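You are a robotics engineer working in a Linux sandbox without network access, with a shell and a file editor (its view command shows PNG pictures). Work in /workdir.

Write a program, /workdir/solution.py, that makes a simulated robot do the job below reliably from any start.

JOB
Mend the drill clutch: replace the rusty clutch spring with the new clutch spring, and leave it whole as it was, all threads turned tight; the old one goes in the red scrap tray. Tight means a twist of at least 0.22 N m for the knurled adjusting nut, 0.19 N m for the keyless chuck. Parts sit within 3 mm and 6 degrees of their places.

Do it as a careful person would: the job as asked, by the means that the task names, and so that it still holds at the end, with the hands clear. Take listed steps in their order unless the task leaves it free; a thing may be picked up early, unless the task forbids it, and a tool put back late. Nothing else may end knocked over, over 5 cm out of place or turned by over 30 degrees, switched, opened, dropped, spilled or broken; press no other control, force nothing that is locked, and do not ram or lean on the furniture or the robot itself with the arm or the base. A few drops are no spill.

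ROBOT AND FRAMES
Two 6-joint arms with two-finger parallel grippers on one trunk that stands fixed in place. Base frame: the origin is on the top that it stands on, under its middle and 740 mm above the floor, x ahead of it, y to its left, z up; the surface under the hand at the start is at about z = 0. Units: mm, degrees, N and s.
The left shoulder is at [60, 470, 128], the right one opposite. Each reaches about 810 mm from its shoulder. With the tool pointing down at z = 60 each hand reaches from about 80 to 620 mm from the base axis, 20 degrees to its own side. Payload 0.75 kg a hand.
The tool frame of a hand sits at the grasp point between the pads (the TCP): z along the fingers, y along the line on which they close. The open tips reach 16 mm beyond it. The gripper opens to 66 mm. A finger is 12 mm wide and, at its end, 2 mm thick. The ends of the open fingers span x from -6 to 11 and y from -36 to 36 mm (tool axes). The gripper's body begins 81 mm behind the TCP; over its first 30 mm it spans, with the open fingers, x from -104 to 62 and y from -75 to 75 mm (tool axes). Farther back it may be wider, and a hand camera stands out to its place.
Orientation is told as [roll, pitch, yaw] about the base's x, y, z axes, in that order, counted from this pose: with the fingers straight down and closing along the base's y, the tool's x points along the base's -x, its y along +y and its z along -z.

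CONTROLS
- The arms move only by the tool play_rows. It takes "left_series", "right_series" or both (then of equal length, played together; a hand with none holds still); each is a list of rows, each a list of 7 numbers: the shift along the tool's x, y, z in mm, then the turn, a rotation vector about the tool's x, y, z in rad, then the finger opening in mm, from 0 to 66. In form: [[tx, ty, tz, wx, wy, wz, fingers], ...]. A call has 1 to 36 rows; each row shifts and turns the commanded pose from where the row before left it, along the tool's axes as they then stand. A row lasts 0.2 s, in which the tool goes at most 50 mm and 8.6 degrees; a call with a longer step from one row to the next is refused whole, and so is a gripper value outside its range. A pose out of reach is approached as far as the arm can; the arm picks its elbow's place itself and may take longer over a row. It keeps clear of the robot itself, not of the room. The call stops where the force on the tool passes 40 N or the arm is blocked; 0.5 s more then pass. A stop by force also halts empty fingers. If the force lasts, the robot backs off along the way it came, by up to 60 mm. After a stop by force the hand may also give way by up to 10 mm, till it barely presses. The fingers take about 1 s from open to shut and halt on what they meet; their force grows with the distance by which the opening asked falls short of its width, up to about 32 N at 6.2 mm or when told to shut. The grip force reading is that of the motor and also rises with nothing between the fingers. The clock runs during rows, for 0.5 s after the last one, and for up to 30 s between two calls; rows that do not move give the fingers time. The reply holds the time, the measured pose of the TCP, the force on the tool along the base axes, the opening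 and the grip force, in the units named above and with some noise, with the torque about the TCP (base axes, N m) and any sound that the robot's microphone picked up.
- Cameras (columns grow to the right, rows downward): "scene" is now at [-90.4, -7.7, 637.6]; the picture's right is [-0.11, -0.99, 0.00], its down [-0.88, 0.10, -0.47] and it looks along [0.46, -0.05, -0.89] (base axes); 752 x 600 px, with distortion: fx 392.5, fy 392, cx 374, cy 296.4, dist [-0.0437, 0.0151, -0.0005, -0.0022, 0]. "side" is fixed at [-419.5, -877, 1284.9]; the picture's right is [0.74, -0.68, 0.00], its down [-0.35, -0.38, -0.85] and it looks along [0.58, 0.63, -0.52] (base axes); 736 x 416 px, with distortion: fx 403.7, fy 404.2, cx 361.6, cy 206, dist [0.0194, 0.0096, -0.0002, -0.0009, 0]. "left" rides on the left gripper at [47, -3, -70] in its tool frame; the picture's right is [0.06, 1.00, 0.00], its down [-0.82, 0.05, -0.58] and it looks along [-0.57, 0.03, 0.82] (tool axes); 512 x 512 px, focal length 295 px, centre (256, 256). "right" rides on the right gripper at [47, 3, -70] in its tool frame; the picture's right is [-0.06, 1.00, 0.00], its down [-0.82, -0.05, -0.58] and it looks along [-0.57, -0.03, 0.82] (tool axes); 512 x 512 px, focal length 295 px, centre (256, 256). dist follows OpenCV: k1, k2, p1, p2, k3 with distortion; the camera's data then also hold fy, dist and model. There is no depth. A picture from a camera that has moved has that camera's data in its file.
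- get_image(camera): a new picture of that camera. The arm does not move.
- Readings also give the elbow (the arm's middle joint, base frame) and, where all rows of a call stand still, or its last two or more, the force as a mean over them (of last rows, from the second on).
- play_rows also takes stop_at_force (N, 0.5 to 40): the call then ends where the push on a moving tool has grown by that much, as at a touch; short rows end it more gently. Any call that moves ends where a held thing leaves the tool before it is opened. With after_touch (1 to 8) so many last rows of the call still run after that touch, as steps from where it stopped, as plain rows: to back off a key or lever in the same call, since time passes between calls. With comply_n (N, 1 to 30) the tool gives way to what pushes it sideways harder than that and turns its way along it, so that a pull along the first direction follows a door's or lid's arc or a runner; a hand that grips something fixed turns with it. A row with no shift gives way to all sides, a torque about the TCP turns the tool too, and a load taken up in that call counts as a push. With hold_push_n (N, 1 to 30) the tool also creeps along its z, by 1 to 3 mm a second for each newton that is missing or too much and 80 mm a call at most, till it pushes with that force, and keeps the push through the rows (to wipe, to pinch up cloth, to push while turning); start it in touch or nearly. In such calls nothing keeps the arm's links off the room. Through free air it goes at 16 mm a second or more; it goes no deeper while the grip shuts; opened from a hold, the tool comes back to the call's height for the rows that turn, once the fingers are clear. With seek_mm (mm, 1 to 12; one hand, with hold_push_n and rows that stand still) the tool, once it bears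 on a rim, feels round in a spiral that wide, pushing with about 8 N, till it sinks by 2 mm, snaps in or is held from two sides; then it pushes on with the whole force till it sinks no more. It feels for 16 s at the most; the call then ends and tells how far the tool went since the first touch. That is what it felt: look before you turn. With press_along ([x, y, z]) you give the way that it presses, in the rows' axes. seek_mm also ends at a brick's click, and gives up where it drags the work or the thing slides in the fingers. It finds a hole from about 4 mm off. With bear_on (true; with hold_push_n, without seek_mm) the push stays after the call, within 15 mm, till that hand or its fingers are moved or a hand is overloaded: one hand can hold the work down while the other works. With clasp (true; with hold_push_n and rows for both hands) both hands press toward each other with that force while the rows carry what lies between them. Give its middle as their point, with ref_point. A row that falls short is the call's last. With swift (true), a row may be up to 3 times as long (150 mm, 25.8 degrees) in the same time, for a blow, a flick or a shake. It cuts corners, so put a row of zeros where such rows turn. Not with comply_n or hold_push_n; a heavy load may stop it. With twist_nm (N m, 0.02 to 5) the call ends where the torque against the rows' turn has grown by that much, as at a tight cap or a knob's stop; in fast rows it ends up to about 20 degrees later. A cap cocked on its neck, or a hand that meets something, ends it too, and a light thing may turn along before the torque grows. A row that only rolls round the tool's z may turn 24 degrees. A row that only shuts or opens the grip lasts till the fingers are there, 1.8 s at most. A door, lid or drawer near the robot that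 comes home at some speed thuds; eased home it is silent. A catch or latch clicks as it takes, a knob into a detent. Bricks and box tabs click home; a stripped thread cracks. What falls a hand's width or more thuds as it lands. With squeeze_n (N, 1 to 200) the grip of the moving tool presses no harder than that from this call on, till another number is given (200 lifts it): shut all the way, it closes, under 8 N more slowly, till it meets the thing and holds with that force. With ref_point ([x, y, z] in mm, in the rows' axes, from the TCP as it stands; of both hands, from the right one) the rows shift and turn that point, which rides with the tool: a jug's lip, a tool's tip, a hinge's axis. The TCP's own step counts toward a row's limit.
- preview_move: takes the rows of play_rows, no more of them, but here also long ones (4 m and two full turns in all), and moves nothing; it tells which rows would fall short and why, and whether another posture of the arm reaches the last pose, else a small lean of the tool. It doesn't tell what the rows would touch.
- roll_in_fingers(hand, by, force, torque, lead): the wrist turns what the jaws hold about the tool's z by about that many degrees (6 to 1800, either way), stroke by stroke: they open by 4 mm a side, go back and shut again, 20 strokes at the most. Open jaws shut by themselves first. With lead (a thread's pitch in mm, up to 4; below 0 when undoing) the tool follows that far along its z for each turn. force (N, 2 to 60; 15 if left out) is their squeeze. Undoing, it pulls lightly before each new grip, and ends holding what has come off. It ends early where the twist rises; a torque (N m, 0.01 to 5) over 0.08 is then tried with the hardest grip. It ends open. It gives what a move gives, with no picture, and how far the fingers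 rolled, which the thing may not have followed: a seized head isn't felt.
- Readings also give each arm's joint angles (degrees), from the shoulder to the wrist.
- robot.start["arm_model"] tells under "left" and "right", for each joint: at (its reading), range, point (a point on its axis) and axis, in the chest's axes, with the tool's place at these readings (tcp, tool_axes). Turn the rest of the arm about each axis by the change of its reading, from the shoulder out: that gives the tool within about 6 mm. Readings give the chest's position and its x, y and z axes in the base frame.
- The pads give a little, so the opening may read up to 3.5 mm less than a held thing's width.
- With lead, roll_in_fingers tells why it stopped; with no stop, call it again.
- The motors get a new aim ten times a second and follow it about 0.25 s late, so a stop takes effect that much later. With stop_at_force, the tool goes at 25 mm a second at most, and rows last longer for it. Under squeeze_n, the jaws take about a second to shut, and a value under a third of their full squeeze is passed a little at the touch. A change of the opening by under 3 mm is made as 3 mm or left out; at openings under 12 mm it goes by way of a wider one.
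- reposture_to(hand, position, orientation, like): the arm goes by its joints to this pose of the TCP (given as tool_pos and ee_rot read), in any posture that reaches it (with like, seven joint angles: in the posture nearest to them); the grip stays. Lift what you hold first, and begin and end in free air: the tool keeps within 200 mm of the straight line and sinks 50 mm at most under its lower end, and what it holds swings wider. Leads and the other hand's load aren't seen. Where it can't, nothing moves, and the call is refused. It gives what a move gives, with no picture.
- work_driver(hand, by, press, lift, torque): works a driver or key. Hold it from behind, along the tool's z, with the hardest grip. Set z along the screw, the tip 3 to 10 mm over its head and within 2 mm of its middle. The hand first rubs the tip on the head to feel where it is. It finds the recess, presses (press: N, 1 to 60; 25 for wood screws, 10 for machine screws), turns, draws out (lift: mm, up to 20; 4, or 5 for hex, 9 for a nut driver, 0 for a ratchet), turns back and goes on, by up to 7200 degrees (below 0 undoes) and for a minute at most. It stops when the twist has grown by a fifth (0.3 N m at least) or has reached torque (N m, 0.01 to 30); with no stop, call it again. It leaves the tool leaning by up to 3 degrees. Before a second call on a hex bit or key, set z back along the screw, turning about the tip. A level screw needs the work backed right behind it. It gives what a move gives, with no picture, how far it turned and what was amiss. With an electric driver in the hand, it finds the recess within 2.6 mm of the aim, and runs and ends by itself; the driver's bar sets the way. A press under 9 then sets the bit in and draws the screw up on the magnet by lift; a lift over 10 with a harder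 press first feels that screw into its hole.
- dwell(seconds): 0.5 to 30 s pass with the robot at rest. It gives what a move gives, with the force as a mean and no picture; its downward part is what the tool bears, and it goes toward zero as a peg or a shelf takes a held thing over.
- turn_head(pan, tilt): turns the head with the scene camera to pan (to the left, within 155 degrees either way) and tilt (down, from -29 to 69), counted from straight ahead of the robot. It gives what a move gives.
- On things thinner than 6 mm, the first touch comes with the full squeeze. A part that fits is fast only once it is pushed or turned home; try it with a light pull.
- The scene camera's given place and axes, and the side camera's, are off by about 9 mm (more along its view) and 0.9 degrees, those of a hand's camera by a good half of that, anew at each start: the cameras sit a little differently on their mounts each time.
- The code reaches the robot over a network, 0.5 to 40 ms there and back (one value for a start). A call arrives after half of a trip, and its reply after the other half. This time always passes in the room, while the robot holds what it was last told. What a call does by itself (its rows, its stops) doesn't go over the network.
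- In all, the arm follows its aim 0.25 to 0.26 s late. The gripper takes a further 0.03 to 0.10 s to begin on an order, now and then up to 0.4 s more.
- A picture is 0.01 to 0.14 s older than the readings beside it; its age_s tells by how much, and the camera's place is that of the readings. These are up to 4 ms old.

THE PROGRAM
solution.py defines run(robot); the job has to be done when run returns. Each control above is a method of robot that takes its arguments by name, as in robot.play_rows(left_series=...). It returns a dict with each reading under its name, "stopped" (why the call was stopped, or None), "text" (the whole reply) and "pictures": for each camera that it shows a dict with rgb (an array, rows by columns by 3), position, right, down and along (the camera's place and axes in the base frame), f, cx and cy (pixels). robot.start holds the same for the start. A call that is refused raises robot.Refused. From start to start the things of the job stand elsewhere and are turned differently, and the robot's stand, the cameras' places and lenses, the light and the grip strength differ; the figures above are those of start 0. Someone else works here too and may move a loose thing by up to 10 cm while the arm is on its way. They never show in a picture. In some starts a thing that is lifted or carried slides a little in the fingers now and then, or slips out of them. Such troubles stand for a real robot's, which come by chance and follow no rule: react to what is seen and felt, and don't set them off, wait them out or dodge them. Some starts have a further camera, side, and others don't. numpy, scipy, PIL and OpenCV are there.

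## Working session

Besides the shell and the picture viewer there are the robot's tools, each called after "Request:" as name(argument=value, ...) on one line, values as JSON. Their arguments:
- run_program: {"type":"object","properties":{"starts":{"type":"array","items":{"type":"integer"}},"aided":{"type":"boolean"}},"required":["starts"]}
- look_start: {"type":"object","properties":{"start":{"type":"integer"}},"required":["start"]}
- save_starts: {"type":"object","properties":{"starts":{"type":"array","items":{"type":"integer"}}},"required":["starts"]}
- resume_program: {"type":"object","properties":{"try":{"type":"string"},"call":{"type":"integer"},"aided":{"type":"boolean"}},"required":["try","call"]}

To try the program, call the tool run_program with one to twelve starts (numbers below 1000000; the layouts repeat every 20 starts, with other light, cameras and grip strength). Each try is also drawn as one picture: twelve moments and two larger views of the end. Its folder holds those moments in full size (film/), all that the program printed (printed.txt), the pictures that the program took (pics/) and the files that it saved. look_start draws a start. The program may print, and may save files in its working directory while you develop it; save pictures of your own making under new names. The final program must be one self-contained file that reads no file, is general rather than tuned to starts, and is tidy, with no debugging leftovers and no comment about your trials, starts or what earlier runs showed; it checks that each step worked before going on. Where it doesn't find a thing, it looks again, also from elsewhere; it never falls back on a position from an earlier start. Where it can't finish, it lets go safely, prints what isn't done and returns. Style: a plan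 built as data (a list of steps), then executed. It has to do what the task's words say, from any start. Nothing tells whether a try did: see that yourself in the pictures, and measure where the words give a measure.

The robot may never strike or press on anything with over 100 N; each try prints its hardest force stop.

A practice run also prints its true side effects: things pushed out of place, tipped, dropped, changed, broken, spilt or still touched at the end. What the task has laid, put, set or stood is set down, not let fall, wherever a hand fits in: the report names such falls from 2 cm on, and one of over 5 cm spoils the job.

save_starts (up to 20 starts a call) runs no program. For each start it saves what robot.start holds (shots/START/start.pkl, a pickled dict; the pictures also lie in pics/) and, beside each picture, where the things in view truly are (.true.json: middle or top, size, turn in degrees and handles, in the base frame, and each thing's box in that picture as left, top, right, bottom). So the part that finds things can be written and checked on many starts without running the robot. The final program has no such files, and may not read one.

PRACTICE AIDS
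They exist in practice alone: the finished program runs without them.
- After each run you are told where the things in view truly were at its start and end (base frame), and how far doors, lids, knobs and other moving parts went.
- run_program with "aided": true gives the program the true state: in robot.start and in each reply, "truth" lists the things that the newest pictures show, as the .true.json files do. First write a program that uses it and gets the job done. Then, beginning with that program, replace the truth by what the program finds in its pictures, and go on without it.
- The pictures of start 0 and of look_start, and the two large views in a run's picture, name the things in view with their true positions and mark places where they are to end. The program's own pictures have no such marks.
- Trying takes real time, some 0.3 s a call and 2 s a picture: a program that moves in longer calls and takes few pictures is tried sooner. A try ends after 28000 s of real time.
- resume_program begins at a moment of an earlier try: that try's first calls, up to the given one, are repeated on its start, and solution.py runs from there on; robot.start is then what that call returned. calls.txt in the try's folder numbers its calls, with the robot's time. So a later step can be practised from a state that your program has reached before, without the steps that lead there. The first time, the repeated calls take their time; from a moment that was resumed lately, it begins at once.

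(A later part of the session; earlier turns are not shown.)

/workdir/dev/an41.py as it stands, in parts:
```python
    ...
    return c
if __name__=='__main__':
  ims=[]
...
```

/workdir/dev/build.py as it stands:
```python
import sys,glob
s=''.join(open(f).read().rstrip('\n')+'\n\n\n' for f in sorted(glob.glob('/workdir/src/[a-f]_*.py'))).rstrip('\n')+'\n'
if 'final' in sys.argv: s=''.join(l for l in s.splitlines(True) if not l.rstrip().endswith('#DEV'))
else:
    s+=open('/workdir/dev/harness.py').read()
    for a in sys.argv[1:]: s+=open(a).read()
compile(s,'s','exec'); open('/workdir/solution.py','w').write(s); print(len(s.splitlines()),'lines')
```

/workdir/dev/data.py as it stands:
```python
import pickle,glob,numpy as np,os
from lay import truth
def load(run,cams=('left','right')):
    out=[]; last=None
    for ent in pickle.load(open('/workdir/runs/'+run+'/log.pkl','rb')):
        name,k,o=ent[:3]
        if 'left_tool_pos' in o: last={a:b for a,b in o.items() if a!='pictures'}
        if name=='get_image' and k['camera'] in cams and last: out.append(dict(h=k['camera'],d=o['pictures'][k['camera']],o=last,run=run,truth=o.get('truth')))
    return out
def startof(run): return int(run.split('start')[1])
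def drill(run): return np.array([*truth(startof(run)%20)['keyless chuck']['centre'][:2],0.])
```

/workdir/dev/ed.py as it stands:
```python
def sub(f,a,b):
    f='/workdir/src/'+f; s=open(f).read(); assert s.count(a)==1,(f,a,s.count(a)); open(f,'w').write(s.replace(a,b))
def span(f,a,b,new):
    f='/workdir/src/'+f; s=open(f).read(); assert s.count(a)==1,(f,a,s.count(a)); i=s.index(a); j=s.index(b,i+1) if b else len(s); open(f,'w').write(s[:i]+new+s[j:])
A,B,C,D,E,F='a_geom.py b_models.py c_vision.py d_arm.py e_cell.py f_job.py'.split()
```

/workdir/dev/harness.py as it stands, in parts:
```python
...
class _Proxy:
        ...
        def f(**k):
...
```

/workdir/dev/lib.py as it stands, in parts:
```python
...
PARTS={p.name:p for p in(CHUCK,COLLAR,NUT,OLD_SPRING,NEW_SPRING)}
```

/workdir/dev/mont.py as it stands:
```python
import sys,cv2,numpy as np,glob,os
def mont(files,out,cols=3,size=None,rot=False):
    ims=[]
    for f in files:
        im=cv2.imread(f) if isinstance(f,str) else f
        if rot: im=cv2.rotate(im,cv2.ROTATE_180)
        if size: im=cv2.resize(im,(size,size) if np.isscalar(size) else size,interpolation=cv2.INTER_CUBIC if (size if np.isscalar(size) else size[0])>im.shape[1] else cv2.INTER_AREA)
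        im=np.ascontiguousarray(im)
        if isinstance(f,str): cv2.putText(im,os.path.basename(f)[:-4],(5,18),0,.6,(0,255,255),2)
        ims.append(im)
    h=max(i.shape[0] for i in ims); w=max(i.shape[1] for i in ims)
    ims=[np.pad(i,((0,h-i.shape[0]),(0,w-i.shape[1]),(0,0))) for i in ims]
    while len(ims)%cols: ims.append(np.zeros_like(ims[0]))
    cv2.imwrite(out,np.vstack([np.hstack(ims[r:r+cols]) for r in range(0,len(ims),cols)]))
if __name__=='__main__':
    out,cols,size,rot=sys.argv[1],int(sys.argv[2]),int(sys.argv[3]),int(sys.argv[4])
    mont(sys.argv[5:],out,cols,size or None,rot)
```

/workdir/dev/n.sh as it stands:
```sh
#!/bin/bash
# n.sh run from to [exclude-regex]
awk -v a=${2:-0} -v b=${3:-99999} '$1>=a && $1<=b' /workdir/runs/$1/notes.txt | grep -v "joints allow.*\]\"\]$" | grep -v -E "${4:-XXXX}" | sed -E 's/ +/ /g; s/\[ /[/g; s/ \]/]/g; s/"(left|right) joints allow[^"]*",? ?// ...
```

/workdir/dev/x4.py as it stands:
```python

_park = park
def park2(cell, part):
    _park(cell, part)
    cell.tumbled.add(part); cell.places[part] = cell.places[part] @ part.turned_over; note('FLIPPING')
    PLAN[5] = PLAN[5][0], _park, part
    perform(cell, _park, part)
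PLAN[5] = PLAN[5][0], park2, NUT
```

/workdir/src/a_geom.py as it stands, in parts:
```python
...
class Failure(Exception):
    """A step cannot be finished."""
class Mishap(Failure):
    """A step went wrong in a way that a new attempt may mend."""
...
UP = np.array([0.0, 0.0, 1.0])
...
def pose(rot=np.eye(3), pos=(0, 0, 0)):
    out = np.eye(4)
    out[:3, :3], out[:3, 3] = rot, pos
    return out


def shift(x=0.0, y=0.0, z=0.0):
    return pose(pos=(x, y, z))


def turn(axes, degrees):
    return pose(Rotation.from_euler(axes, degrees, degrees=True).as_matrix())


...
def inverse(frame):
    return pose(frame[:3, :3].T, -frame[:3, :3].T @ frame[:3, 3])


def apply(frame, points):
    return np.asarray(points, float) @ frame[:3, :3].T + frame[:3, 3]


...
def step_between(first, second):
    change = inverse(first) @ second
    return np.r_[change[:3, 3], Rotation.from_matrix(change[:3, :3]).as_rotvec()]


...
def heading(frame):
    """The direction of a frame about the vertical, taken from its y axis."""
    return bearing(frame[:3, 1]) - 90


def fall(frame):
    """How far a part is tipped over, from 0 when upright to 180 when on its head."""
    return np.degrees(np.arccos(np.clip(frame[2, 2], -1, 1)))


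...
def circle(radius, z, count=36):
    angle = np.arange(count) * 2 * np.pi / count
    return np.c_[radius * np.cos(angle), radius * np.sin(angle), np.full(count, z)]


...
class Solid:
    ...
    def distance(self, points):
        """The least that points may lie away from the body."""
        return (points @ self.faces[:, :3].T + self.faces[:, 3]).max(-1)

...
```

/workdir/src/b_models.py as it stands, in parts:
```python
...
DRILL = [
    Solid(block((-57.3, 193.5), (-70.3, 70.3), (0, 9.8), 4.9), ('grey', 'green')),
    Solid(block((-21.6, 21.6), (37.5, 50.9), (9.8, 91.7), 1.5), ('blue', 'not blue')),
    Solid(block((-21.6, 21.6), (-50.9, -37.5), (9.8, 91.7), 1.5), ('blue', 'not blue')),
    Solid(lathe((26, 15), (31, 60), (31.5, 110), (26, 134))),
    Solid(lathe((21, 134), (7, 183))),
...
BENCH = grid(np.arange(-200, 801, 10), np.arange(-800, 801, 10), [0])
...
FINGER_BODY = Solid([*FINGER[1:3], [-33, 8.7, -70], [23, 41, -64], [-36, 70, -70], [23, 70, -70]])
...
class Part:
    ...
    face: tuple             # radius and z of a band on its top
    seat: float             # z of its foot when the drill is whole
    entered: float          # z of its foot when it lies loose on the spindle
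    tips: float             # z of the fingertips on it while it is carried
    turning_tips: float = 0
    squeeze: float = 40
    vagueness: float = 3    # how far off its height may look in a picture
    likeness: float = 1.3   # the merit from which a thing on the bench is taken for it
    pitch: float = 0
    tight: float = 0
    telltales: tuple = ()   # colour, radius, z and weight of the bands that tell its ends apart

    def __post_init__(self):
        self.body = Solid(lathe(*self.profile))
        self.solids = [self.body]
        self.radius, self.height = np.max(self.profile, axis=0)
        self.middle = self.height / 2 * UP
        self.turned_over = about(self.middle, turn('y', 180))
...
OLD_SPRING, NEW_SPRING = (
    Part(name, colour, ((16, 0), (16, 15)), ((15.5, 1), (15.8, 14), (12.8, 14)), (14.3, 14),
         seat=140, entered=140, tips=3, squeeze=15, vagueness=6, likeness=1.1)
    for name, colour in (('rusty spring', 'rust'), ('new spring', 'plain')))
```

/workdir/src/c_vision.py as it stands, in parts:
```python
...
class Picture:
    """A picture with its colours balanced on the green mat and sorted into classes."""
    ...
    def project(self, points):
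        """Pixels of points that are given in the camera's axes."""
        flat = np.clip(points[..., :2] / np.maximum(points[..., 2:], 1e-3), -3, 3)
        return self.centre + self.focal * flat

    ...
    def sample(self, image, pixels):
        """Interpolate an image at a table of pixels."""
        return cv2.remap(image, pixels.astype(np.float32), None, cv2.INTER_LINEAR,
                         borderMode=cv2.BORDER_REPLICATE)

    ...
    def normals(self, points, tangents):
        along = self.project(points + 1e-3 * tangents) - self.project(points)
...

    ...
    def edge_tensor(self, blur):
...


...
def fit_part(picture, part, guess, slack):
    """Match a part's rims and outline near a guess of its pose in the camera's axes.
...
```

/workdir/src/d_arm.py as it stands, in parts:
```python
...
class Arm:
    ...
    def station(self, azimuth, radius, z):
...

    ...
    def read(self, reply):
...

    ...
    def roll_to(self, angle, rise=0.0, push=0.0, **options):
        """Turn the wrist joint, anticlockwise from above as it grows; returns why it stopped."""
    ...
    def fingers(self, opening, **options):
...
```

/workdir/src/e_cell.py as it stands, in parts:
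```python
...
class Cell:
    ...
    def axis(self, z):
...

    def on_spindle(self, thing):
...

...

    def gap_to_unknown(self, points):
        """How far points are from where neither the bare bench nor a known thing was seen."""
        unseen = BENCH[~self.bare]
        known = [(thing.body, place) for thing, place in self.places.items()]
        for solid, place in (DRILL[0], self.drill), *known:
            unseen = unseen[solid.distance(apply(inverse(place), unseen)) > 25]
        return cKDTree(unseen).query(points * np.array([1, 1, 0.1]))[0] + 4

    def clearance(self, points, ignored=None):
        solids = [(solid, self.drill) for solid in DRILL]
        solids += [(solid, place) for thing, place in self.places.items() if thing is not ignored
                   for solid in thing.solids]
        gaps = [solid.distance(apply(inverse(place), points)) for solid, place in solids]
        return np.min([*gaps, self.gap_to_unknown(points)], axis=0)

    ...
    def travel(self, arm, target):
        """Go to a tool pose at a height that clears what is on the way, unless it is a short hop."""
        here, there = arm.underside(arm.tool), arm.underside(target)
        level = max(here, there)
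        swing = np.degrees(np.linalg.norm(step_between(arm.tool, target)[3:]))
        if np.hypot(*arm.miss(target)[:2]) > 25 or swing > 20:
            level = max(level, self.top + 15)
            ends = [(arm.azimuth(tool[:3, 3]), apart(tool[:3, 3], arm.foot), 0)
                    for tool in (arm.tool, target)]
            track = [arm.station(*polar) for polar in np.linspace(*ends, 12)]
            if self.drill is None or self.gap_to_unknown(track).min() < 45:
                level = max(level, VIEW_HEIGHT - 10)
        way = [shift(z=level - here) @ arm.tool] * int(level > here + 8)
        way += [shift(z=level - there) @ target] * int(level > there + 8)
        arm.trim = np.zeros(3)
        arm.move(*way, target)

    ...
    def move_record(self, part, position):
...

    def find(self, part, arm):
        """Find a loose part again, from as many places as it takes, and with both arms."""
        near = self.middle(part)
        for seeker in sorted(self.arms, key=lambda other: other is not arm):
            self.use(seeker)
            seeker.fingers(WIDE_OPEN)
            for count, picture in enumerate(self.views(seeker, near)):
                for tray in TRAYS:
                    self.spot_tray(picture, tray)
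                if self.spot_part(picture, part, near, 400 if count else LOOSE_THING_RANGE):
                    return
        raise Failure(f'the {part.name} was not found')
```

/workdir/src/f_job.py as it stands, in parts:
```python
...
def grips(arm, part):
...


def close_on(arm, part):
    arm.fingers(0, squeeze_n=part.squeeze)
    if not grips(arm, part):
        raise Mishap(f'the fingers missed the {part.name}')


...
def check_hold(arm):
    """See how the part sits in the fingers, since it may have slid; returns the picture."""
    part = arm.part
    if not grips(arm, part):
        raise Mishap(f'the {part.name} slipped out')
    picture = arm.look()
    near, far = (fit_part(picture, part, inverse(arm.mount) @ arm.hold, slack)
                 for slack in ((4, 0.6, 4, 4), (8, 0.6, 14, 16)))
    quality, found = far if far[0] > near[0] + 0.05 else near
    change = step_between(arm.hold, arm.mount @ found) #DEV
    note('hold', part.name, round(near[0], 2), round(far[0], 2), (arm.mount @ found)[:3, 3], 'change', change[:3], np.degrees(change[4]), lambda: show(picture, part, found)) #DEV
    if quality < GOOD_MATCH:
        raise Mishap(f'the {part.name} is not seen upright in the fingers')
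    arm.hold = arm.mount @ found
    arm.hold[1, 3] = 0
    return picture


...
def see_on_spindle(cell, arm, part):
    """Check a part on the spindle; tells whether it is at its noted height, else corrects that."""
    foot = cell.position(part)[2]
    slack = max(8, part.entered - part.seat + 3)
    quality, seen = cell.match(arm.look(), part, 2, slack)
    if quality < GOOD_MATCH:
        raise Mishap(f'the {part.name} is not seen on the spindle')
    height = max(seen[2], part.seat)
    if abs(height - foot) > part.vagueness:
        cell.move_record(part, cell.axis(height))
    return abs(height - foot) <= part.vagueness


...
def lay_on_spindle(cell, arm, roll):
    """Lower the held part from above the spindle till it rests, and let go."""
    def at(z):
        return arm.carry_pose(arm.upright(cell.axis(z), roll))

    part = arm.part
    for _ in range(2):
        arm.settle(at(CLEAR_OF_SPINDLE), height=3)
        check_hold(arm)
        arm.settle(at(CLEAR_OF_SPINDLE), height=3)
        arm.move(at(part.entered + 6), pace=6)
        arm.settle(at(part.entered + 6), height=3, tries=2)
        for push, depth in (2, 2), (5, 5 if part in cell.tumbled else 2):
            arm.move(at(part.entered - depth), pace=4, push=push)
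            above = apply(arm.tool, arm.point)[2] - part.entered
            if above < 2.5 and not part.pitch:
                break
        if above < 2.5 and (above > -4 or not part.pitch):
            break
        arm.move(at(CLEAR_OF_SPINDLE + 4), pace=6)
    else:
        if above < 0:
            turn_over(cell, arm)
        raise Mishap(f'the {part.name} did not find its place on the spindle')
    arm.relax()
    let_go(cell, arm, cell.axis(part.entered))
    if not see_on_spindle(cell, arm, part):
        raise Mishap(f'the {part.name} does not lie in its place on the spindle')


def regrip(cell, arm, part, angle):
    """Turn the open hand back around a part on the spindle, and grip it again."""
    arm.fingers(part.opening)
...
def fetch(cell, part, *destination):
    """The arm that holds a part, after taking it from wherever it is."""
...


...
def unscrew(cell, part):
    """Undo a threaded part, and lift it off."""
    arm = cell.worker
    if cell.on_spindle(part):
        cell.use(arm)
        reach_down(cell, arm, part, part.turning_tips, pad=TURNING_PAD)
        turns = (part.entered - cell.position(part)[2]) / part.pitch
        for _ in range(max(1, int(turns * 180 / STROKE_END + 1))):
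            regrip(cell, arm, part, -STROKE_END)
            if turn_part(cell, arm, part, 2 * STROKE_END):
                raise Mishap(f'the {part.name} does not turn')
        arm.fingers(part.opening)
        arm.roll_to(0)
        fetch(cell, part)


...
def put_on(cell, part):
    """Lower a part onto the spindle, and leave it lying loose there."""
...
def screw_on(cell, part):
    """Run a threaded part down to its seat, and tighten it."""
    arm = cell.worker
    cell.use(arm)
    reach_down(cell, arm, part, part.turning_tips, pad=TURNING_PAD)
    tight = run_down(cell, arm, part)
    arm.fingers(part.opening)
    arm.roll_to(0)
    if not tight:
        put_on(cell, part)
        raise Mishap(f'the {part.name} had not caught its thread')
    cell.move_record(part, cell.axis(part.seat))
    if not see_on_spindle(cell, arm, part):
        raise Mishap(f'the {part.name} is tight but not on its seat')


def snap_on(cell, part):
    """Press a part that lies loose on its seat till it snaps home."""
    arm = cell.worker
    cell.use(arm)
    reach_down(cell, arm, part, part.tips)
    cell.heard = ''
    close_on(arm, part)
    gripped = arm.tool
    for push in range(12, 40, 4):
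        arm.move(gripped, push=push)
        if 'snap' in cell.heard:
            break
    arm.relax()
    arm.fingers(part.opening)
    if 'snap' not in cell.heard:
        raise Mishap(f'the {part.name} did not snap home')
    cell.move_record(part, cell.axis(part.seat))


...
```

```bash
cd /workdir/dev; cat > an43.py <<'E'
from lib import *
H=pickle.load(open('holds.pkl','rb')); rows=[]
for i,h in enumerate(H):
    part=PARTS[h['m']['part']]
    a=apply(h['m']['hold'],part.middle); b=apply(h['found'],part.middle); t=h['mid']
    st=step_between(h['m']['hold'],h['found'])
    h['e0'],h['e1'],h['ch']=a-t,b-t,np.r_[b-a,np.degrees(st[4])]
    h['t0'],h['t1']=fall(h['tool']@h['m']['hold']),fall(h['tool']@h['found'])
for name in PARTS:
    S=[h for h in H if h['m']['part']==name and h['near']<40]
    e=np.array([h['e1'] for h in S]); print(name,len(S),'err mean',e.mean(0),'sd',e.std(0),'tilt err sd %.1f'%np.std([h['t1']-min(h['tilt'],180-h['tilt']) for h in S]))
for i,h in enumerate(H):
    if np.abs(h['ch'][:3]).max()>3.5 or abs(h['ch'][3])>5 or (h['near']<40 and np.abs(h['e1']).max()>3.5):
        print(i,h['run'],h['p'],h['m']['part'][:6],'F' if h['first'] else '-','%3d'%h['near'],'ch',h['ch'][[0,2,3]].round(0),'err',h['e0'][[0,2]].round(0),h['e1'][[0,2]].round(0),'tilt',h['tilt'],int(h['t0']),int(h['t1']))
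E
python3 an43.py
```

```text
chuck 95 err mean [ 0.18 -0.03  0.97] sd [0.47 0.33 0.6 ] tilt err sd 0.6
collar 91 err mean [-0.14  0.06  0.89] sd [0.41 0.36 0.58] tilt err sd 0.7
adjusting nut 134 err mean [-0.05  0.34  1.47] sd [1.35 1.1  1.07] tilt err sd 1.0
rusty spring 39 err mean [-0.57  0.19  2.25] sd [0.42 0.42 1.09] tilt err sd 0.9
new spring 54 err mean [-1.39  0.2   4.61] sd [1.3  0.45 3.53] tilt err sd 2.9
10 022_start0 42 adjust -   4 ch [-1.  1. -1.] err [-0.  3.] [-1.  4.] tilt 3 0 0
11 022_start0 43 adjust -   3 ch [ 0. -0. -1.] err [-1.  4.] [-1.  4.] tilt 3 0 0
25 022_start1 29 new sp -   1 ch [-1.  1. -2.] err [-1.  4.] [-2.  5.] tilt 0 0 1
26 022_start1 30 new sp -   0 ch [ 0. -0. -3.] err [-2.  5.] [-2.  5.] tilt 2 0 3
41 022_start18 19 rusty  F   4 ch [-1.  3. -3.] err [0. 1.] [-1.  4.] tilt 0 0 2
42 022_start18 21 rusty  - 203 ch [-5. -6.  4.] err [13. 15.] [8. 9.] tilt 12 17 14
45 022_start18 29 new sp -   4 ch [ 1. -1. -3.] err [-1.  6.] [-0.  5.] tilt 2 0 2
50 022_start6 7 chuck F 283 ch [ 0. -4. -1.] err [1. 3.] [ 1. -0.] tilt 1 0 1
53 022_start6 24 rusty  F   3 ch [-2.  4. -2.] err [1. 1.] [-1.  4.] tilt 0 0 2
57 022_start6 34 new sp -   4 ch [ 0. -0.  1.] err [-1.  4.] [-1.  4.] tilt 2 0 0
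74 022_start8 33 new sp F 234 ch [-2.  4. -1.] err [-0.  1.] [-2.  5.] tilt 0 0 0
75 022_start8 34 new sp -  13 ch [ 0. -2. -3.] err [-2. 11.] [-1.  9.] tilt 5 0 2
76 022_start8 35 new sp -   9 ch [-0. -0.  0.] err [-0.  8.] [-0.  8.] tilt 2 0 0
118 024_start18 34 new sp -   4 ch [-2.  3. -4.] err [-0.  4.] [-2.  6.] tilt 1 0 3
119 024_start18 35 new sp -   1 ch [ 2. -0. -2.] err [-2.  6.] [-0.  6.] tilt 3 0 2
134 025_start10 20 adjust - 334 ch [-1.  4. -3.] err [-1. -2.] [-1.  2.] tilt 1 0 2
154 025_start11 14 collar - 164 ch [-0.  9. -1.] err [-1. -8.] [-1.  1.] tilt 1 0 1
163 025_start11 37 new sp -   1 ch [-0.  0. -1.] err [-0.  4.] [-0.  4.] tilt 3 0 0
184 025_start12 39 new sp -   0 ch [ 0.  0. -2.] err [-2.  4.] [-1.  4.] tilt 1 0 2
185 025_start12 40 new sp -   3 ch [-0.  0.  1.] err [-1.  4.] [-1.  4.] tilt 3 0 0
205 025_start14 39 new sp -   0 ch [-2.  2. -6.] err [-2.  5.] [-4.  7.] tilt 0 0 5
206 025_start14 40 new sp -   1 ch [ 3. -3.  3.] err [-4.  7.] [-1.  4.] tilt 6 0 2
226 025_start16 39 new sp -   1 ch [-2.  2.  2.] err [0. 1.] [-2.  4.] tilt 2 0 2
227 025_start16 40 new sp -   2 ch [ 0.  3. -1.] err [-3.  4.] [-3.  6.] tilt 0 0 1
279 025_start5 35 new sp -   2 ch [-2.  2. -5.] err [-1.  2.] [-3.  5.] tilt 0 0 4
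299 025_start9 34 new sp -   3 ch [-1.  6.  1.] err [-1.  2.] [-2.  8.] tilt 2 0 0
300 025_start9 35 new sp -   3 ch [-2.  3. -3.] err [-1.  8.] [-3. 12.] tilt 3 0 2
343 026_start7 26 rusty  F   2 ch [-1.  2. -1.] err [0. 2.] [-0.  4.] tilt 0 0 1
368 028_start1 58 rusty  - 198 ch [ 0.  0. -5.] err [-0.  1.] [0. 1.] tilt 177 0 5
371 028_start1 70 new sp -   5 ch [-1.  2. -1.] err [-2.  2.] [-3.  4.] tilt 178 0 0
372 028_start1 71 new sp -   2 ch [ 0. -0. -0.] err [-3.  5.] [-3.  5.] tilt 177 0 0
402 029_start1 86 adjust -   6 ch [ 0.  0. -0.] err [ 4. -1.] [ 4. -1.] tilt 179 0 0
403 029_start1 87 adjust -   4 ch [-0.  0. -0.] err [ 5. -1.] [ 5. -1.] tilt 179 0 1
404 029_start1 88 adjust -   4 ch [ 0. -0. -0.] err [ 5. -1.] [ 5. -1.] tilt 179 1 1
406 029_start1 90 adjust -   6 ch [ 0. -0.  1.] err [ 3. -1.] [ 4. -1.] tilt 179 1 0
407 029_start1 91 adjust -   4 ch [ 0. -0.  0.] err [ 4. -1.] [ 4. -1.] tilt 179 0 0
408 029_start1 92 adjust -   6 ch [ 0. -0.  0.] err [ 4. -0.] [ 4. -1.] tilt 179 1 1
409 029_start1 93 adjust -   4 ch [ 0. -0.  1.] err [ 4. -1.] [ 4. -1.] tilt 179 0 0
410 029_start1 94 adjust -   4 ch [-0.  1.  3.] err [ 4. -1.] [4. 0.] tilt 175 0 3
411 029_start1 95 adjust -   6 ch [ 0. -0. -1.] err [ 3. -1.] [ 3. -1.] tilt 179 0 0
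412 029_start1 96 adjust -   5 ch [-0.  0.  0.] err [ 3. -1.] [ 3. -1.] tilt 178 0 0
414 029_start1 98 adjust -   5 ch [-0.  0. -0.] err [ 3. -1.] [ 3. -0.] tilt 178 0 0
421 029_start15 24 collar - 328 ch [ 0.  6. -0.] err [-0. -6.] [0. 0.] tilt 0 0 0
515 032_start1 56 new sp -   2 ch [ 2. -4. -1.] err [-2.  3.] [ 0. -1.] tilt 2 0 1
592 032_start6 39 adjust F 420 ch [-1.  6.  7.] err [-1. -0.] [-2.  6.] tilt 90 90 96
621 032_start6 103 adjust F 426 ch [-1.  6.  6.] err [-0.  1.] [-1.  6.] tilt 90 90 96
640 032_start8 32 adjust F 396 ch [-2.  8.  7.] err [-3. -1.] [-5.  7.] tilt 90 90 97
687 034_start25 8 chuck F   2 ch [-0. 15.  0.] err [  1. -15.] [1. 0.] tilt 0 0 0
708 042_start41 74 new sp F 586 ch [-1.  4. -1.] err [-2.  1.] [-3.  5.] tilt 180 0 0
709 042_start41 75 new sp -   1 ch [-1.  2. -2.] err [-2.  5.] [-3.  6.] tilt 179 0 2
710 042_start41 76 new sp -   0 ch [-0.  1. -1.] err [-4.  7.] [-4.  7.] tilt 177 0 1
721 042_start42 34 collar F 460 ch [-4. 10.  1.] err [-6. -0.] [-10.   9.] tilt 180 179 178
722 042_start42 35 collar - 543 ch [ 5. -6. 11.] err [-3. 12.] [2. 6.] tilt 91 91 102
730 042_start42 67 rusty  F   4 ch [-1.  3. -3.] err [-0.  1.] [-1.  4.] tilt 0 0 2
736 042_start42 95 new sp F 381 ch [-1.  4.  1.] err [-1.  0.] [-2.  4.] tilt 180 0 1
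737 042_start42 96 new sp -   1 ch [-0.  1. -5.] err [-2.  3.] [-2.  4.] tilt 179 0 4
763 042_start44 66 new sp -   2 ch [-3.  3. -0.] err [-0.  3.] [-4.  6.] tilt 3 0 0
764 042_start44 67 new sp -   3 ch [-1.  3.  1.] err [-4.  6.] [-5.  9.] tilt 3 0 0
766 042_start44 74 adjust -   5 ch [-1.  1. -2.] err [-1.  3.] [-1.  4.] tilt 1 0 1
817 042_start49 66 new sp -   5 ch [ -4.   6. -16.] err [-1.  2.] [-4.  8.] tilt 1 0 15
818 042_start49 67 new sp -   5 ch [  3.  16. -15.] err [-5.  8.] [-1. 24.] tilt 14 0 15
825 042_start55 40 collar F 308 ch [-4.  6. -0.] err [-2.  3.] [-5.  9.] tilt 179 179 179
826 042_start55 41 collar - 361 ch [ 5. -7.  2.] err [-4.  9.] [1. 2.] tilt 90 90 92
828 042_start55 47 collar - 353 ch [-7. 11. 16.] err [ 8. -9.] [1. 2.] tilt 27 9 25
833 042_start55 64 adjust - 578 ch [ 2.  8. -3.] err [-3. -5.] [-1.  3.] tilt 0 0 2
839 042_start55 87 new sp F 126 ch [-3.  6.  4.] err [1. 2.] [-2.  9.] tilt 180 0 4
840 042_start55 93 new sp F 130 ch [-1.  4.  5.] err [1. 2.] [-0.  5.] tilt 180 0 5
841 042_start55 94 new sp -   1 ch [-0. -1. -3.] err [-1.  6.] [-1.  5.] tilt 175 0 2
842 042_start55 95 new sp -   1 ch [0. 0. 1.] err [-1.  3.] [-1.  4.] tilt 177 0 1
847 042_start55 112 collar -   3 ch [-0.  7.  0.] err [ 1. -5.] [0. 2.] tilt 1 0 0
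```

```bash
cd /workdir/dev; cat > an44.py <<'E'
from lib import *
H=[h for h in pickle.load(open('holds.pkl','rb')) if 'spring' in h['m']['part'] and h['near']<40 and min(h['tilt'],180-h['tilt'])<7]
def pic_of(h):
    d=dict(h['data']); d['rgb']=cv2.imdecode(d['rgb'],1); pic=Picture(d); m=h['m']; pic.pose=m['pose']; view=inverse(m['mount'])
    pic.blockers=[(FINGER_BODY, view@np.diag([1,k,1,1])@shift(y=m['width']/2)) for k in(1,-1)]; return pic
for h in H:
    part=PARTS[h['m']['part']]; h['pic']=pic_of(h)
    # true hold: rotation of an upright part, truth middle
    rot=h['m']['hold'][:3,:3] if h['t0' if 0 else 'tilt']>=0 else None
    up=inverse(h['tool'])@turn('z',heading(h['tool'])); T=pose(up[:3,:3],h['mid']*[1,0,1]+[0,0,1])@shift(*-part.middle); h['true']=T
def score(h,part,T): return fit_part(h['pic'],part,inverse(h['m']['mount'])@T,(0.01,0.01,0.01,0))[0]
if __name__=='__main__':
  import copy
  for name in 'new spring','rusty spring':
    S=[h for h in H if h['m']['part']==name][::2]; print(name,len(S))
    tens=[h['pic'].edge_tensor(0.9) for h in S]
    for half in 1,-1:
      print(' half',half,'rows z, cols r 11.5..17')
      for z in range(0,18,2):
        row=[]
        for r in np.arange(11.5,17.1,.5):
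            v=[]
            for h,t in zip(S,tens):
                P=circle(r,z,48); P=P[P[:,0]*half>r*.35]; T=inverse(h['m']['mount'])@h['true']; L=apply(T,P)
                n=h['pic'].normals(L,np.cross(UP,P)@T[:3,:3].T); e=h['pic'].sample(t,h['pic'].project(L)[None])[0]
                a=np.sqrt(np.abs((e*np.c_[n[:,0]**2,2*n[:,0]*n[:,1],n[:,1]**2]).sum(1))); v.append((a/(a+.4)).mean())
            row.append(np.mean(v))
        print('  %2d'%z,' '.join('%2d'%(100*x) for x in row))
E
python3 an44.py
```

```text
new spring 27
 half 1 rows z, cols r 11.5..17
   0 25 31 42 53 59 61 62 63 63 62 62 64
   2 42 53 59 61 65 66 64 63 63 65 65 65
   4 57 61 65 67 67 64 65 65 65 65 64 63
   6 65 69 68 65 65 66 66 66 63 62 62 64
   8 67 65 66 66 67 66 63 63 63 63 63 62
  10 67 67 68 65 63 65 64 61 59 59 59 59
  12 67 62 66 67 63 59 57 55 57 61 65 64
  14 66 64 59 58 54 54 59 64 68 65 56 44
  16 58 55 53 56 60 65 66 58 44 31 26 24
 half -1 rows z, cols r 11.5..17
   0 60 62 63 61 60 59 60 62 63 57 47 43
   2 59 60 61 62 62 61 60 59 61 61 53 44
   4 61 60 62 61 63 62 62 59 59 62 58 49
   6 59 60 60 63 62 65 63 61 61 62 58 54
   8 58 57 60 62 64 64 64 64 62 62 59 54
  10 57 60 57 58 61 63 65 64 64 62 60 57
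  12 47 56 59 58 58 61 63 66 63 63 59 57
  14 36 47 55 57 59 61 58 60 67 63 58 56
  16 33 37 45 53 53 61 60 57 62 64 58 55
rusty spring 20
 half 1 rows z, cols r 11.5..17
   0 19 29 45 62 70 65 55 47 42 41 40 40
   2 47 62 69 64 53 45 41 40 43 42 40 38
   4 65 60 52 45 40 39 42 41 41 39 37 38
   6 51 45 39 39 41 42 41 38 37 38 40 42
   8 39 40 40 41 40 38 37 40 39 39 41 43
  10 40 40 39 37 38 40 40 38 39 42 47 52
  12 38 35 40 42 41 37 36 40 47 55 60 60
  14 41 44 40 36 36 40 51 59 64 62 52 43
  16 39 36 36 44 56 63 64 57 44 34 29 26
 half -1 rows z, cols r 11.5..17
   0 37 36 35 36 36 39 51 64 68 61 50 44
   2 38 38 35 36 37 36 39 53 69 68 56 47
   4 41 38 38 36 36 37 36 41 57 68 63 51
   6 47 41 37 36 37 36 37 38 47 57 63 59
   8 59 49 41 36 36 36 37 38 44 52 54 58
  10 67 65 50 40 36 35 37 39 43 48 49 51
  12 57 67 66 54 42 36 33 39 44 48 48 47
  14 39 56 64 62 57 46 35 37 41 47 47 46
  16 35 38 51 60 57 60 47 40 42 43 44 44
```

```bash
cd /workdir/dev; cat > an45.py <<'E'
from an44 import *
rng=np.random.default_rng(0)
def trial(label,near,far,margin,rims=None):
    for name in 'new spring','rusty spring':
        part=PARTS[name]; old=part.rims
        if rims: part.rims=rims
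        S=[h for h in H if h['m']['part']==name]; txt=''
        for dz in 0,4,8:
            E=[]
            for h in S:
                g=h['true']@shift(x=rng.uniform(-1,1),z=dz); v=inverse(h['m']['mount'])
                a,b=(fit_part(h['pic'],part,v@g,s) for s in(near,far)); f=b if b[0]>a[0]+margin else a
                E.append(step_between(h['true'],h['m']['mount']@f[1])[[0,2]])
            E=np.array(E); txt+=' | dz%d x %.1f±%.1f z %.1f±%.1f max %.0f'%(dz,E[:,0].mean(),E[:,0].std(),E[:,1].mean(),E[:,1].std(),np.abs(E[:,1]).max())
        print(label,name[:3],txt); part.rims=old
trial('old',(4,.6,4,4),(8,.6,14,16),.05)
trial('tight',(1,.6,1,0),(1,.6,12,0),.02)
trial('tight2',(1,.6,1,0),(1,.6,12,0),.02,((15.6,1),(15.5,14.3),(13,14.3)))
trial('outer',(1,.6,1,0),(1,.6,12,0),.02,((15.6,1),(15.5,14.3)))
E
time python3 an45.py
```

```text
old new  | dz0 x 1.4±1.7 z -2.6±2.7 max 16 | dz4 x 1.0±2.1 z -1.5±2.4 max 11 | dz8 x 2.8±2.4 z -2.9±2.6 max 7
old rus  | dz0 x 0.8±0.5 z -1.3±1.0 max 4 | dz4 x 0.5±0.6 z -0.6±1.4 max 5 | dz8 x 0.5±0.9 z -0.5±2.1 max 5
tight new  | dz0 x 0.4±0.7 z -1.4±1.8 max 11 | dz4 x 0.2±0.6 z -1.3±1.2 max 5 | dz8 x 0.4±0.5 z -1.5±1.2 max 5
tight rus  | dz0 x 0.2±0.4 z -0.5±0.7 max 2 | dz4 x 0.2±0.4 z -0.8±1.4 max 3 | dz8 x 0.3±0.4 z -0.8±1.2 max 3
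tight2 new  | dz0 x 0.4±0.6 z -0.6±1.1 max 4 | dz4 x 0.4±0.7 z -1.0±1.6 max 5 | dz8 x 0.4±0.6 z -1.0±1.5 max 5
tight2 rus  | dz0 x 0.2±0.4 z -0.2±0.7 max 2 | dz4 x 0.2±0.5 z -0.3±1.6 max 4 | dz8 x 0.3±0.5 z -0.6±1.4 max 3
outer new  | dz0 x 0.6±0.8 z -0.6±0.9 max 4 | dz4 x 0.8±0.7 z -1.0±1.2 max 4 | dz8 x 0.8±0.8 z -1.2±1.1 max 4
outer rus  | dz0 x 0.3±0.5 z -0.1±0.6 max 2 | dz4 x 0.3±0.6 z -0.1±1.2 max 3 | dz8 x 0.4±0.4 z -0.2±1.0 max 3
real	4m20.311s
user	4m3.729s
sys	0m16.370s
```

```bash
cd /workdir/dev; cat > e43.py <<'E'
from ed import *
span(E,"    def gap_to_unknown(","    def clearance(",'''    def gap_to_unknown(self, points):
        """How far points are from steep mounds wherever neither bench nor known things were seen."""
        unseen = ~self.bare
        known = [(thing.body, place) for thing, place in self.places.items()]
        for solid, place in (DRILL[0], self.drill), *known:
            unseen &= solid.distance(apply(inverse(place), BENCH)) > 25
        outside, inside = (cKDTree(BENCH[side, :2]).query(points[..., :2])[0]
                           for side in (unseen, ~unseen))
        return outside - inside + 4 + 0.33 * points[..., 2]

''')
sub(E,"track = [arm.station(*polar) for polar in np.linspace(*ends, 12)]","track = np.array([arm.station(*polar) for polar in np.linspace(*ends, 12)])")
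sub(B,"    pitch: float = 0\n","    slides: tuple = ((4, 0.6, 4, 4), (8, 0.6, 14, 16))  # its small and large shifts in a grip\n    pitch: float = 0\n")
sub(B,"""((15.5, 1), (15.8, 14), (12.8, 14)), (14.3, 14),
         seat=140, entered=140, tips=3, squeeze=15, vagueness=6, likeness=1.1)""","""((15.6, 1), (15.5, 14.3), (13, 14.3)), (14.3, 14),
         seat=140, entered=140, tips=3, squeeze=15, vagueness=6, likeness=1.1,
         slides=((1, 0.6, 1, 0), (1, 0.6, 12, 0)))""")
sub(F,"""    near, far = (fit_part(picture, part, inverse(arm.mount) @ arm.hold, slack)
                 for slack in ((4, 0.6, 4, 4), (8, 0.6, 14, 16)))
    quality, found = far if far[0] > near[0] + 0.05 else near
""","""    near, far = (fit_part(picture, part, inverse(arm.mount) @ arm.hold, slack)
                 for slack in part.slides)
    quality, found = far if far[0] > near[0] + 0.04 else near
""")
sub(F,"""def close_on(arm, part):
    arm.fingers(0, squeeze_n=part.squeeze)
    if not grips(arm, part):
        raise Mishap(f'the fingers missed the {part.name}')
""","""def close_on(cell, arm, part):
    arm.fingers(0, squeeze_n=part.squeeze)
    if not grips(arm, part):
        cell.lose(part)
        raise Mishap(f'the fingers missed the {part.name}')
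""")
s=open('/workdir/src/'+F).read().replace("    close_on(arm, part)","    close_on(cell, arm, part)"); open('/workdir/src/'+F,'w').write(s)
sub(F,"""        raise Mishap(f'the {part.name} is not seen on the spindle')
""","""        cell.lose(part)
        raise Mishap(f'the {part.name} is not seen on the spindle')
""")
sub(E,"""    def find(self, part, arm):""",'''    def lose(self, part):
        """Have a part that is missing from the spindle sought on the bench."""
        if self.on_spindle(part):
            self.move_record(part, self.axis(0))
            self.tumbled.add(part)

    def find(self, part, arm):''')
sub(E,"""        raise Failure(f'the {part.name} was not found')""","""        self.places[part] = self.drill @ shift(z=part.entered)
        raise Mishap(f'the {part.name} is not seen on the bench, so it may be on the spindle')""")
sub(F,"""        raise Mishap(f'the {part.name} does not lie in its place on the spindle')
""","""        raise Mishap(f'the {part.name} does not lie in its place on the spindle')
    if not part.pitch:
        close_on(cell, arm, part)
        arm.fingers(part.opening)
""")
sub(F,'''"""Lower the held part from above the spindle till it rests, and let go."""''','''"""Lower the held part from above the spindle till it rests, let go, and see that it stays."""''')
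sub(F,'''    """Run a threaded part down to its seat, and tighten it."""
    arm = cell.worker
''','''    """Run a threaded part down to its seat, and tighten it."""
    if not cell.on_spindle(part):
        put_on(cell, part)
    arm = cell.worker
''')
sub(F,'''    """Press a part that lies loose on its seat till it snaps home."""
    arm = cell.worker
''','''    """Press a part that lies loose on its seat till it snaps home."""
    if not cell.on_spindle(part):
        put_on(cell, part)
    arm = cell.worker
''')
E
python3 e43.py; cd ..; python3 dev/build.py dev/x4.py; python3 dev/names.py
```

```text
1849 lines
undefined {'part', 'self'} unused set()
unused attrs {'__init__', '__getattr__', '__post_init__'}
unknown attrs set()
```

```bash
cd /workdir/dev; python3 - <<'E'
from ed import *
sub(F,"        arm.roll_to(0)\n        fetch(cell, part)\n","        arm.roll_to(0)\n    fetch(cell, part)\n")
E
cd ..; python3 dev/build.py dev/x4.py
```

```text
1849 lines
```

Request:
run_program(starts=[45,47,51,43,46,48], aided=true)

```text
start 45: the program ran to its end; ended at 1235 s after 822 calls; force stops 0; side effects: none; picture: runs/043_start45/film.png
truly, at the start (base frame, mm): clutch spring middle [246.0, 335.0, 12.0], turned -105.0 degrees; clutch collar middle [180.0, 100.0, 154.0], turned -90.0 degrees; keyless chuck middle [180.0, 100.0, 206.0], turned -90.0 degrees; red scrap tray top [190.0, -100.0, 4.0], turned -90.0 degrees; leaflet middle [458.0, 399.0, 133.0], turned -95.0 degrees; spares tray middle [246.0, 335.0, 6.0], turned -105.0 degrees
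truly, at the end (base frame, mm): clutch spring middle [181.0, 100.0, 148.0], turned -171.0 degrees; clutch collar middle [180.0, 100.0, 154.0], turned -93.0 degrees; keyless chuck middle [180.0, 100.0, 206.0], turned 73.0 degrees; rusty clutch spring middle [189.0, -100.0, 12.0], turned -91.0 degrees; red scrap tray top [190.0, -100.0, 4.0], turned -90.0 degrees; leaflet middle [458.0, 399.0, 133.0], turned -95.0 degrees; spares tray middle [246.0, 335.0, 6.0], turned -105.0 degrees
Setback: the left arm was stopped: stopped (left hand): the held thing left the tool; the commanded pose is now the measured one.
Setback: the left arm was stopped: stopped in row 4 (left hand): the held thing left the tool; the commanded pose is now the measured one.
Setback: the fingers slid off the adjusting nut.
Setback: reposture_to was refused: it found no way there; nothing moved.
Setback: the rusty spring slid in the fingers.
Setback: the adjusting nut did not find its place on the spindle.
Setback: the adjusting nut did not find its place on the spindle.
Setback: the adjusting nut did not find its place on the spindle.
The new spring is in, the drill is whole and tight, and the old spring is scrapped.
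clock 1235.4 calls 821 pics 173 cpu 108

start 47: the program ran to its end; ended at 394 s after 251 calls; force stops 0; side effects: none; picture: runs/043_start47/film.png
truly, at the start (base frame, mm): clutch spring middle [275.0, 213.0, 12.0], turned -60.0 degrees; clutch collar middle [180.0, 50.0, 154.0], turned -90.0 degrees; keyless chuck middle [180.0, 50.0, 206.0], turned -90.0 degrees; red scrap tray top [190.0, -150.0, 4.0], turned -90.0 degrees; spares tray middle [275.0, 213.0, 6.0], turned -60.0 degrees; leaflet middle [511.0, 344.0, 133.0], turned -101.0 degrees
truly, at the end (base frame, mm): clutch spring middle [275.0, 213.0, 12.0], turned -60.0 degrees; knurled adjusting nut middle [338.0, 615.0, 6.0], turned 150.0 degrees; clutch collar middle [299.0, 441.0, 20.0], turned -24.0 degrees; keyless chuck middle [24.0, 217.0, 32.0], turned 45.0 degrees; rusty clutch spring middle [180.0, 50.0, 148.0], turned -90.0 degrees; red scrap tray top [190.0, -150.0, 4.0], turned -90.0 degrees; leaflet middle [511.0, 344.0, 133.0], turned -101.0 degrees; spares tray middle [275.0, 213.0, 6.0], turned -60.0 degrees
Setback: the fingers missed the rusty spring.
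Setback: the hands find no room at the rusty spring.
Setback: the hands find no room at the rusty spring.
Setback: the hands find no room at the rusty spring.
Setback: the hands find no room at the rusty spring.
Setback: the hands find no room at the rusty spring.
Setback: the hands find no room at the rusty spring.
Could not put the rusty spring in the scrap tray: it went wrong again and again.
Not done: put the rusty spring in the scrap tray; put the new spring on; put the nut on; screw the nut tight; put the collar on; press the collar home; put the chuck on; screw the chuck tight.
clock 394.3 calls 251 pics 57 cpu 39

start 51: the program ran to its end; ended at 377 s after 203 calls; force stops 0; side effects: none; picture: runs/043_start51/film.png
truly, at the start (base frame, mm): clutch spring middle [202.0, 289.0, 12.0], turned -97.0 degrees; clutch collar middle [180.0, 100.0, 154.0], turned -90.0 degrees; keyless chuck middle [180.0, 100.0, 206.0], turned -90.0 degrees; red scrap tray top [190.0, -100.0, 4.0], turned -90.0 degrees; leaflet middle [459.0, 392.0, 133.0], turned -94.0 degrees; spares tray middle [202.0, 289.0, 6.0], turned -97.0 degrees
truly, at the end (base frame, mm): clutch spring middle [202.0, 289.0, 12.0], turned -97.0 degrees; knurled adjusting nut middle [177.0, 551.0, 6.0], turned 124.0 degrees; clutch collar middle [267.0, 663.0, 20.0], turned 27.0 degrees; keyless chuck middle [39.0, 244.0, 32.0], turned 43.0 degrees; rusty clutch spring middle [180.0, 100.0, 148.0], turned -90.0 degrees; red scrap tray top [190.0, -100.0, 4.0], turned -90.0 degrees; spares tray middle [202.0, 289.0, 6.0], turned -97.0 degrees; leaflet middle [459.0, 392.0, 133.0], turned -94.0 degrees
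Setback: reposture_to was refused: it found no way there; nothing moved.
Setback: reposture_to was refused: it found no way there; nothing moved.
Setback: the left arm was stopped: stopped in row 4 (left hand): the held thing left the tool; the commanded pose is now the measured one.
Setback: the adjusting nut is no longer where it was.
Setback: the left arm was stopped: out of reach.
Setback: the left arm was stopped: out of reach.
Setback: the left arm was stopped: out of reach.
Could not set the nut aside: it went wrong again and again.
Not done: set the nut aside; put the rusty spring in the scrap tray; put the new spring on; put the nut on; screw the nut tight; put the collar on; press the collar home; put the chuck on; screw the chuck tight.
Setback: the left arm does not reach [178. 542. 318.].
Setback: the left arm does not reach [178. 542. 318.].
Setback: the left arm does not reach [178. 542. 318.].
Setback: the left arm does not reach [178. 542. 318.].
Setback: the left arm does not reach [178. 542. 318.].
Setback: the left arm does not reach [178. 542. 318.].
Setback: the left arm does not reach [178. 542. 318.].
Could not clear the hands: it went wrong again and again.
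clock 377.0 calls 201 pics 42 cpu 32

start 43: the program ran to its end; ended at 1079 s after 651 calls; force stops 0; side effects: none; picture: runs/043_start43/film.png
truly, at the start (base frame, mm): clutch spring middle [162.0, 99.0, 12.0], turned -98.0 degrees; clutch collar middle [180.0, -50.0, 154.0], turned -90.0 degrees; keyless chuck middle [180.0, -50.0, 206.0], turned -90.0 degrees; red scrap tray top [190.0, -250.0, 4.0], turned -90.0 degrees; scrap tray middle [190.0, -250.0, 13.0], turned -90.0 degrees; leaflet middle [523.0, 180.0, 133.0], turned -83.0 degrees
truly, at the end (base frame, mm): clutch spring middle [180.0, -50.0, 148.0], turned -119.0 degrees; clutch collar middle [180.0, -50.0, 154.0], turned -90.0 degrees; keyless chuck middle [180.0, -50.0, 206.0], turned 69.0 degrees; rusty clutch spring middle [190.0, -248.0, 12.0], turned -90.0 degrees; red scrap tray top [190.0, -250.0, 4.0], turned -90.0 degrees; scrap tray middle [190.0, -250.0, 13.0], turned -90.0 degrees; leaflet middle [523.0, 180.0, 133.0], turned -83.0 degrees
Setback: it is not clear how the adjusting nut lies.
Setback: the right arm was stopped: out of reach.
Setback: the adjusting nut is no longer where it was.
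Setback: the adjusting nut did not find its place on the spindle.
Setback: the right arm was stopped: stopped in row 7 (right hand): the held thing left the tool; the commanded pose is now the measured one.
The new spring is in, the drill is whole and tight, and the old spring is scrapped.
clock 1078.9 calls 651 pics 137 cpu 87

start 46: the program ran to its end; ended at 909 s after 594 calls; force stops 0; side effects: none; picture: runs/043_start46/film.png
truly, at the start (base frame, mm): clutch spring middle [128.0, 177.0, 12.0], turned -117.0 degrees; clutch collar middle [130.0, -50.0, 154.0], turned -90.0 degrees; keyless chuck middle [130.0, -50.0, 206.0], turned -90.0 degrees; red scrap tray top [140.0, -250.0, 4.0], turned -90.0 degrees; leaflet middle [408.0, 240.0, 133.0], turned -106.0 degrees; scrap tray middle [140.0, -250.0, 13.0], turned -90.0 degrees
truly, at the end (base frame, mm): clutch spring middle [130.0, -50.0, 148.0], turned -153.0 degrees; knurled adjusting nut middle [130.0, -50.0, 162.0], turned -120.0 degrees; clutch collar middle [130.0, -50.0, 154.0], turned -90.0 degrees; keyless chuck middle [130.0, -50.0, 206.0], turned 30.0 degrees; rusty clutch spring middle [138.0, -251.0, 12.0], turned -85.0 degrees; red scrap tray top [140.0, -250.0, 4.0], turned -90.0 degrees; leaflet middle [408.0, 240.0, 133.0], turned -106.0 degrees; scrap tray middle [140.0, -250.0, 13.0], turned -90.0 degrees
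Setback: the adjusting nut did not find its place on the spindle.
The new spring is in, the drill is whole and tight, and the old spring is scrapped.
clock 908.8 calls 594 pics 119 cpu 71

start 48: the program ran to its end; ended at 886 s after 593 calls; force stops 0; side effects: none; picture: runs/043_start48/film.png
truly, at the start (base frame, mm): clutch spring middle [407.0, 96.0, 12.0], turned -115.0 degrees; clutch collar middle [280.0, -100.0, 154.0], turned -90.0 degrees; keyless chuck middle [280.0, -100.0, 206.0], turned -90.0 degrees; red scrap tray top [290.0, -300.0, 4.0], turned -90.0 degrees; scrap tray middle [290.0, -300.0, 13.0], turned -90.0 degrees
truly, at the end (base frame, mm): clutch spring middle [280.0, -99.0, 148.0], turned -136.0 degrees; knurled adjusting nut middle [280.0, -100.0, 162.0], turned 150.0 degrees; clutch collar middle [280.0, -100.0, 154.0], turned -90.0 degrees; keyless chuck middle [280.0, -100.0, 206.0], turned 72.0 degrees; rusty clutch spring middle [288.0, -302.0, 12.0], turned -113.0 degrees; red scrap tray top [290.0, -300.0, 4.0], turned -90.0 degrees; scrap tray middle [290.0, -300.0, 13.0], turned -90.0 degrees
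Setback: the adjusting nut did not find its place on the spindle.
Setback: the right arm was stopped: stopped in row 18 (right hand): the held thing left the tool; the commanded pose is now the measured one.
The new spring is in, the drill is whole and tight, and the old spring is scrapped.
clock 885.5 calls 593 pics 122 cpu 76
```

```bash
cd /workdir; cat > dev/m.sh <<'E'
#!/bin/bash
# m.sh run regex-of-mishap before after [exclude]
t=$(grep "MISHAP.*$2" /workdir/runs/$1/notes.txt | head -1 | awk '{print int($1)}')
/workdir/dev/n.sh $1 $((t-$3)) $((t+$4+1)) "drill [0-9]|TEXT|tray|resting|settle${5:+|$5}" | sed -E 's/miss (\[[^]]*\]) \[[^]]*\]/miss \1/'
E
chmod +x dev/m.sh; W=160 dev/m.sh 043_start47 "fingers missed" 12 12 | head -24; echo; W=200 dev/m.sh 043_start45 "slid off" 8 1 | tail -12
```

```text
 363.2 c225 p47 move right 24 [193.4 55.2 196.4] miss [-0.9 -1.1 -0.8]
 365.9 c228 p48 move right 6 [194.6 55.1 144.6] miss [0.3 -1.2 1.4]
 365.9 c229 p49 match rusty spring 0.46 [193.6 52.9 140.] [193.8 53.5 141.]
 371.0 c234 p49 fingers 0 36.20 [194.6 56.4 139.7]
 371.0 c234 p49 MISHAP the fingers missed the rusty spring
 371.8 c235 p49 fingers 66.00 65.50 [295.8 469.8 309.9]
 372.9 c236 p49 fingers 66.00 66.00 [194.5 56.5 139.7]
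 375.0 c237 p49 move right 7 [181.4 -2.4 203.6] miss [-0.9 0.6 0.6]
 375.0 c238 p50 spot rusty spring 0.73 [179.6 46.9 2.]
 375.0 c238 p50 spot rusty spring 0.70 [245.6 -69.1 2.]
 375.0 c238 p50 found rusty spring 1.22 [173.6 46.1 25.8] 90.00 21.00
 375.0 c238 p50 MISHAP the hands find no room at the rusty spring
 376.5 c239 p50 move right 1 [161.7 -9.9 203.9] miss [-2.7 0.2 0.9]
 376.5 c240 p51 spot rusty spring 0.71 [179.6 50.1 2.]
 379.1 c241 p51 move right 8 [154.7 -79.8 290.5] miss [1.3 -0.6 0.5]
 379.1 c242 p52 spot rusty spring 0.82 [495.6 442.1 2.]
 379.1 c242 p52 spot rusty spring 0.76 [469.6 322.1 2.]
 379.1 c242 p52 spot rusty spring 0.74 [457.6 238.1 2.]
 379.1 c242 p52 spot rusty spring 0.73 [169.6 -95.9 2.]
 379.1 c242 p52 spot rusty spring 0.73 [253.6 -85.9 2.]
 379.1 c242 p52 spot rusty spring 0.71 [453.6 442.1 2.]
 379.1 c242 p52 found rusty spring 1.47 [162.1 -98.9 20.] 90.00 2.00
 379.1 c242 p52 MISHAP the hands find no room at the rusty spring
 383.8 c243 p52 move right 7 [152.7 -155.2 205.] miss [1.5 -0.4 2.]

 286.4 c180 p31 roll left -160.00 -159.70 [182.5 90.4 164.9] [0.1 -0.1 0.2 0.1 0.1 -0.3] w 60.00 T 0.00
 288.2 c182 p31 fingers 0 38.60 [181.2 92.9 165.7]
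 292.2 c183 p31 roll left 160.53 120.10 [155.6 83.1 167.1] [0. 0. 0. 0. 0. 0.] w 0.00 T -0.01 stopped in row 16 (left hand): the held thing left the tool; the commanded pose is now the measured one
 292.2 c183 p31 MISHAP the fingers slid off the adjusting nut
 293.7 c184 p31 fingers 66.00 66.00 [154.8 82.9 167.]
```

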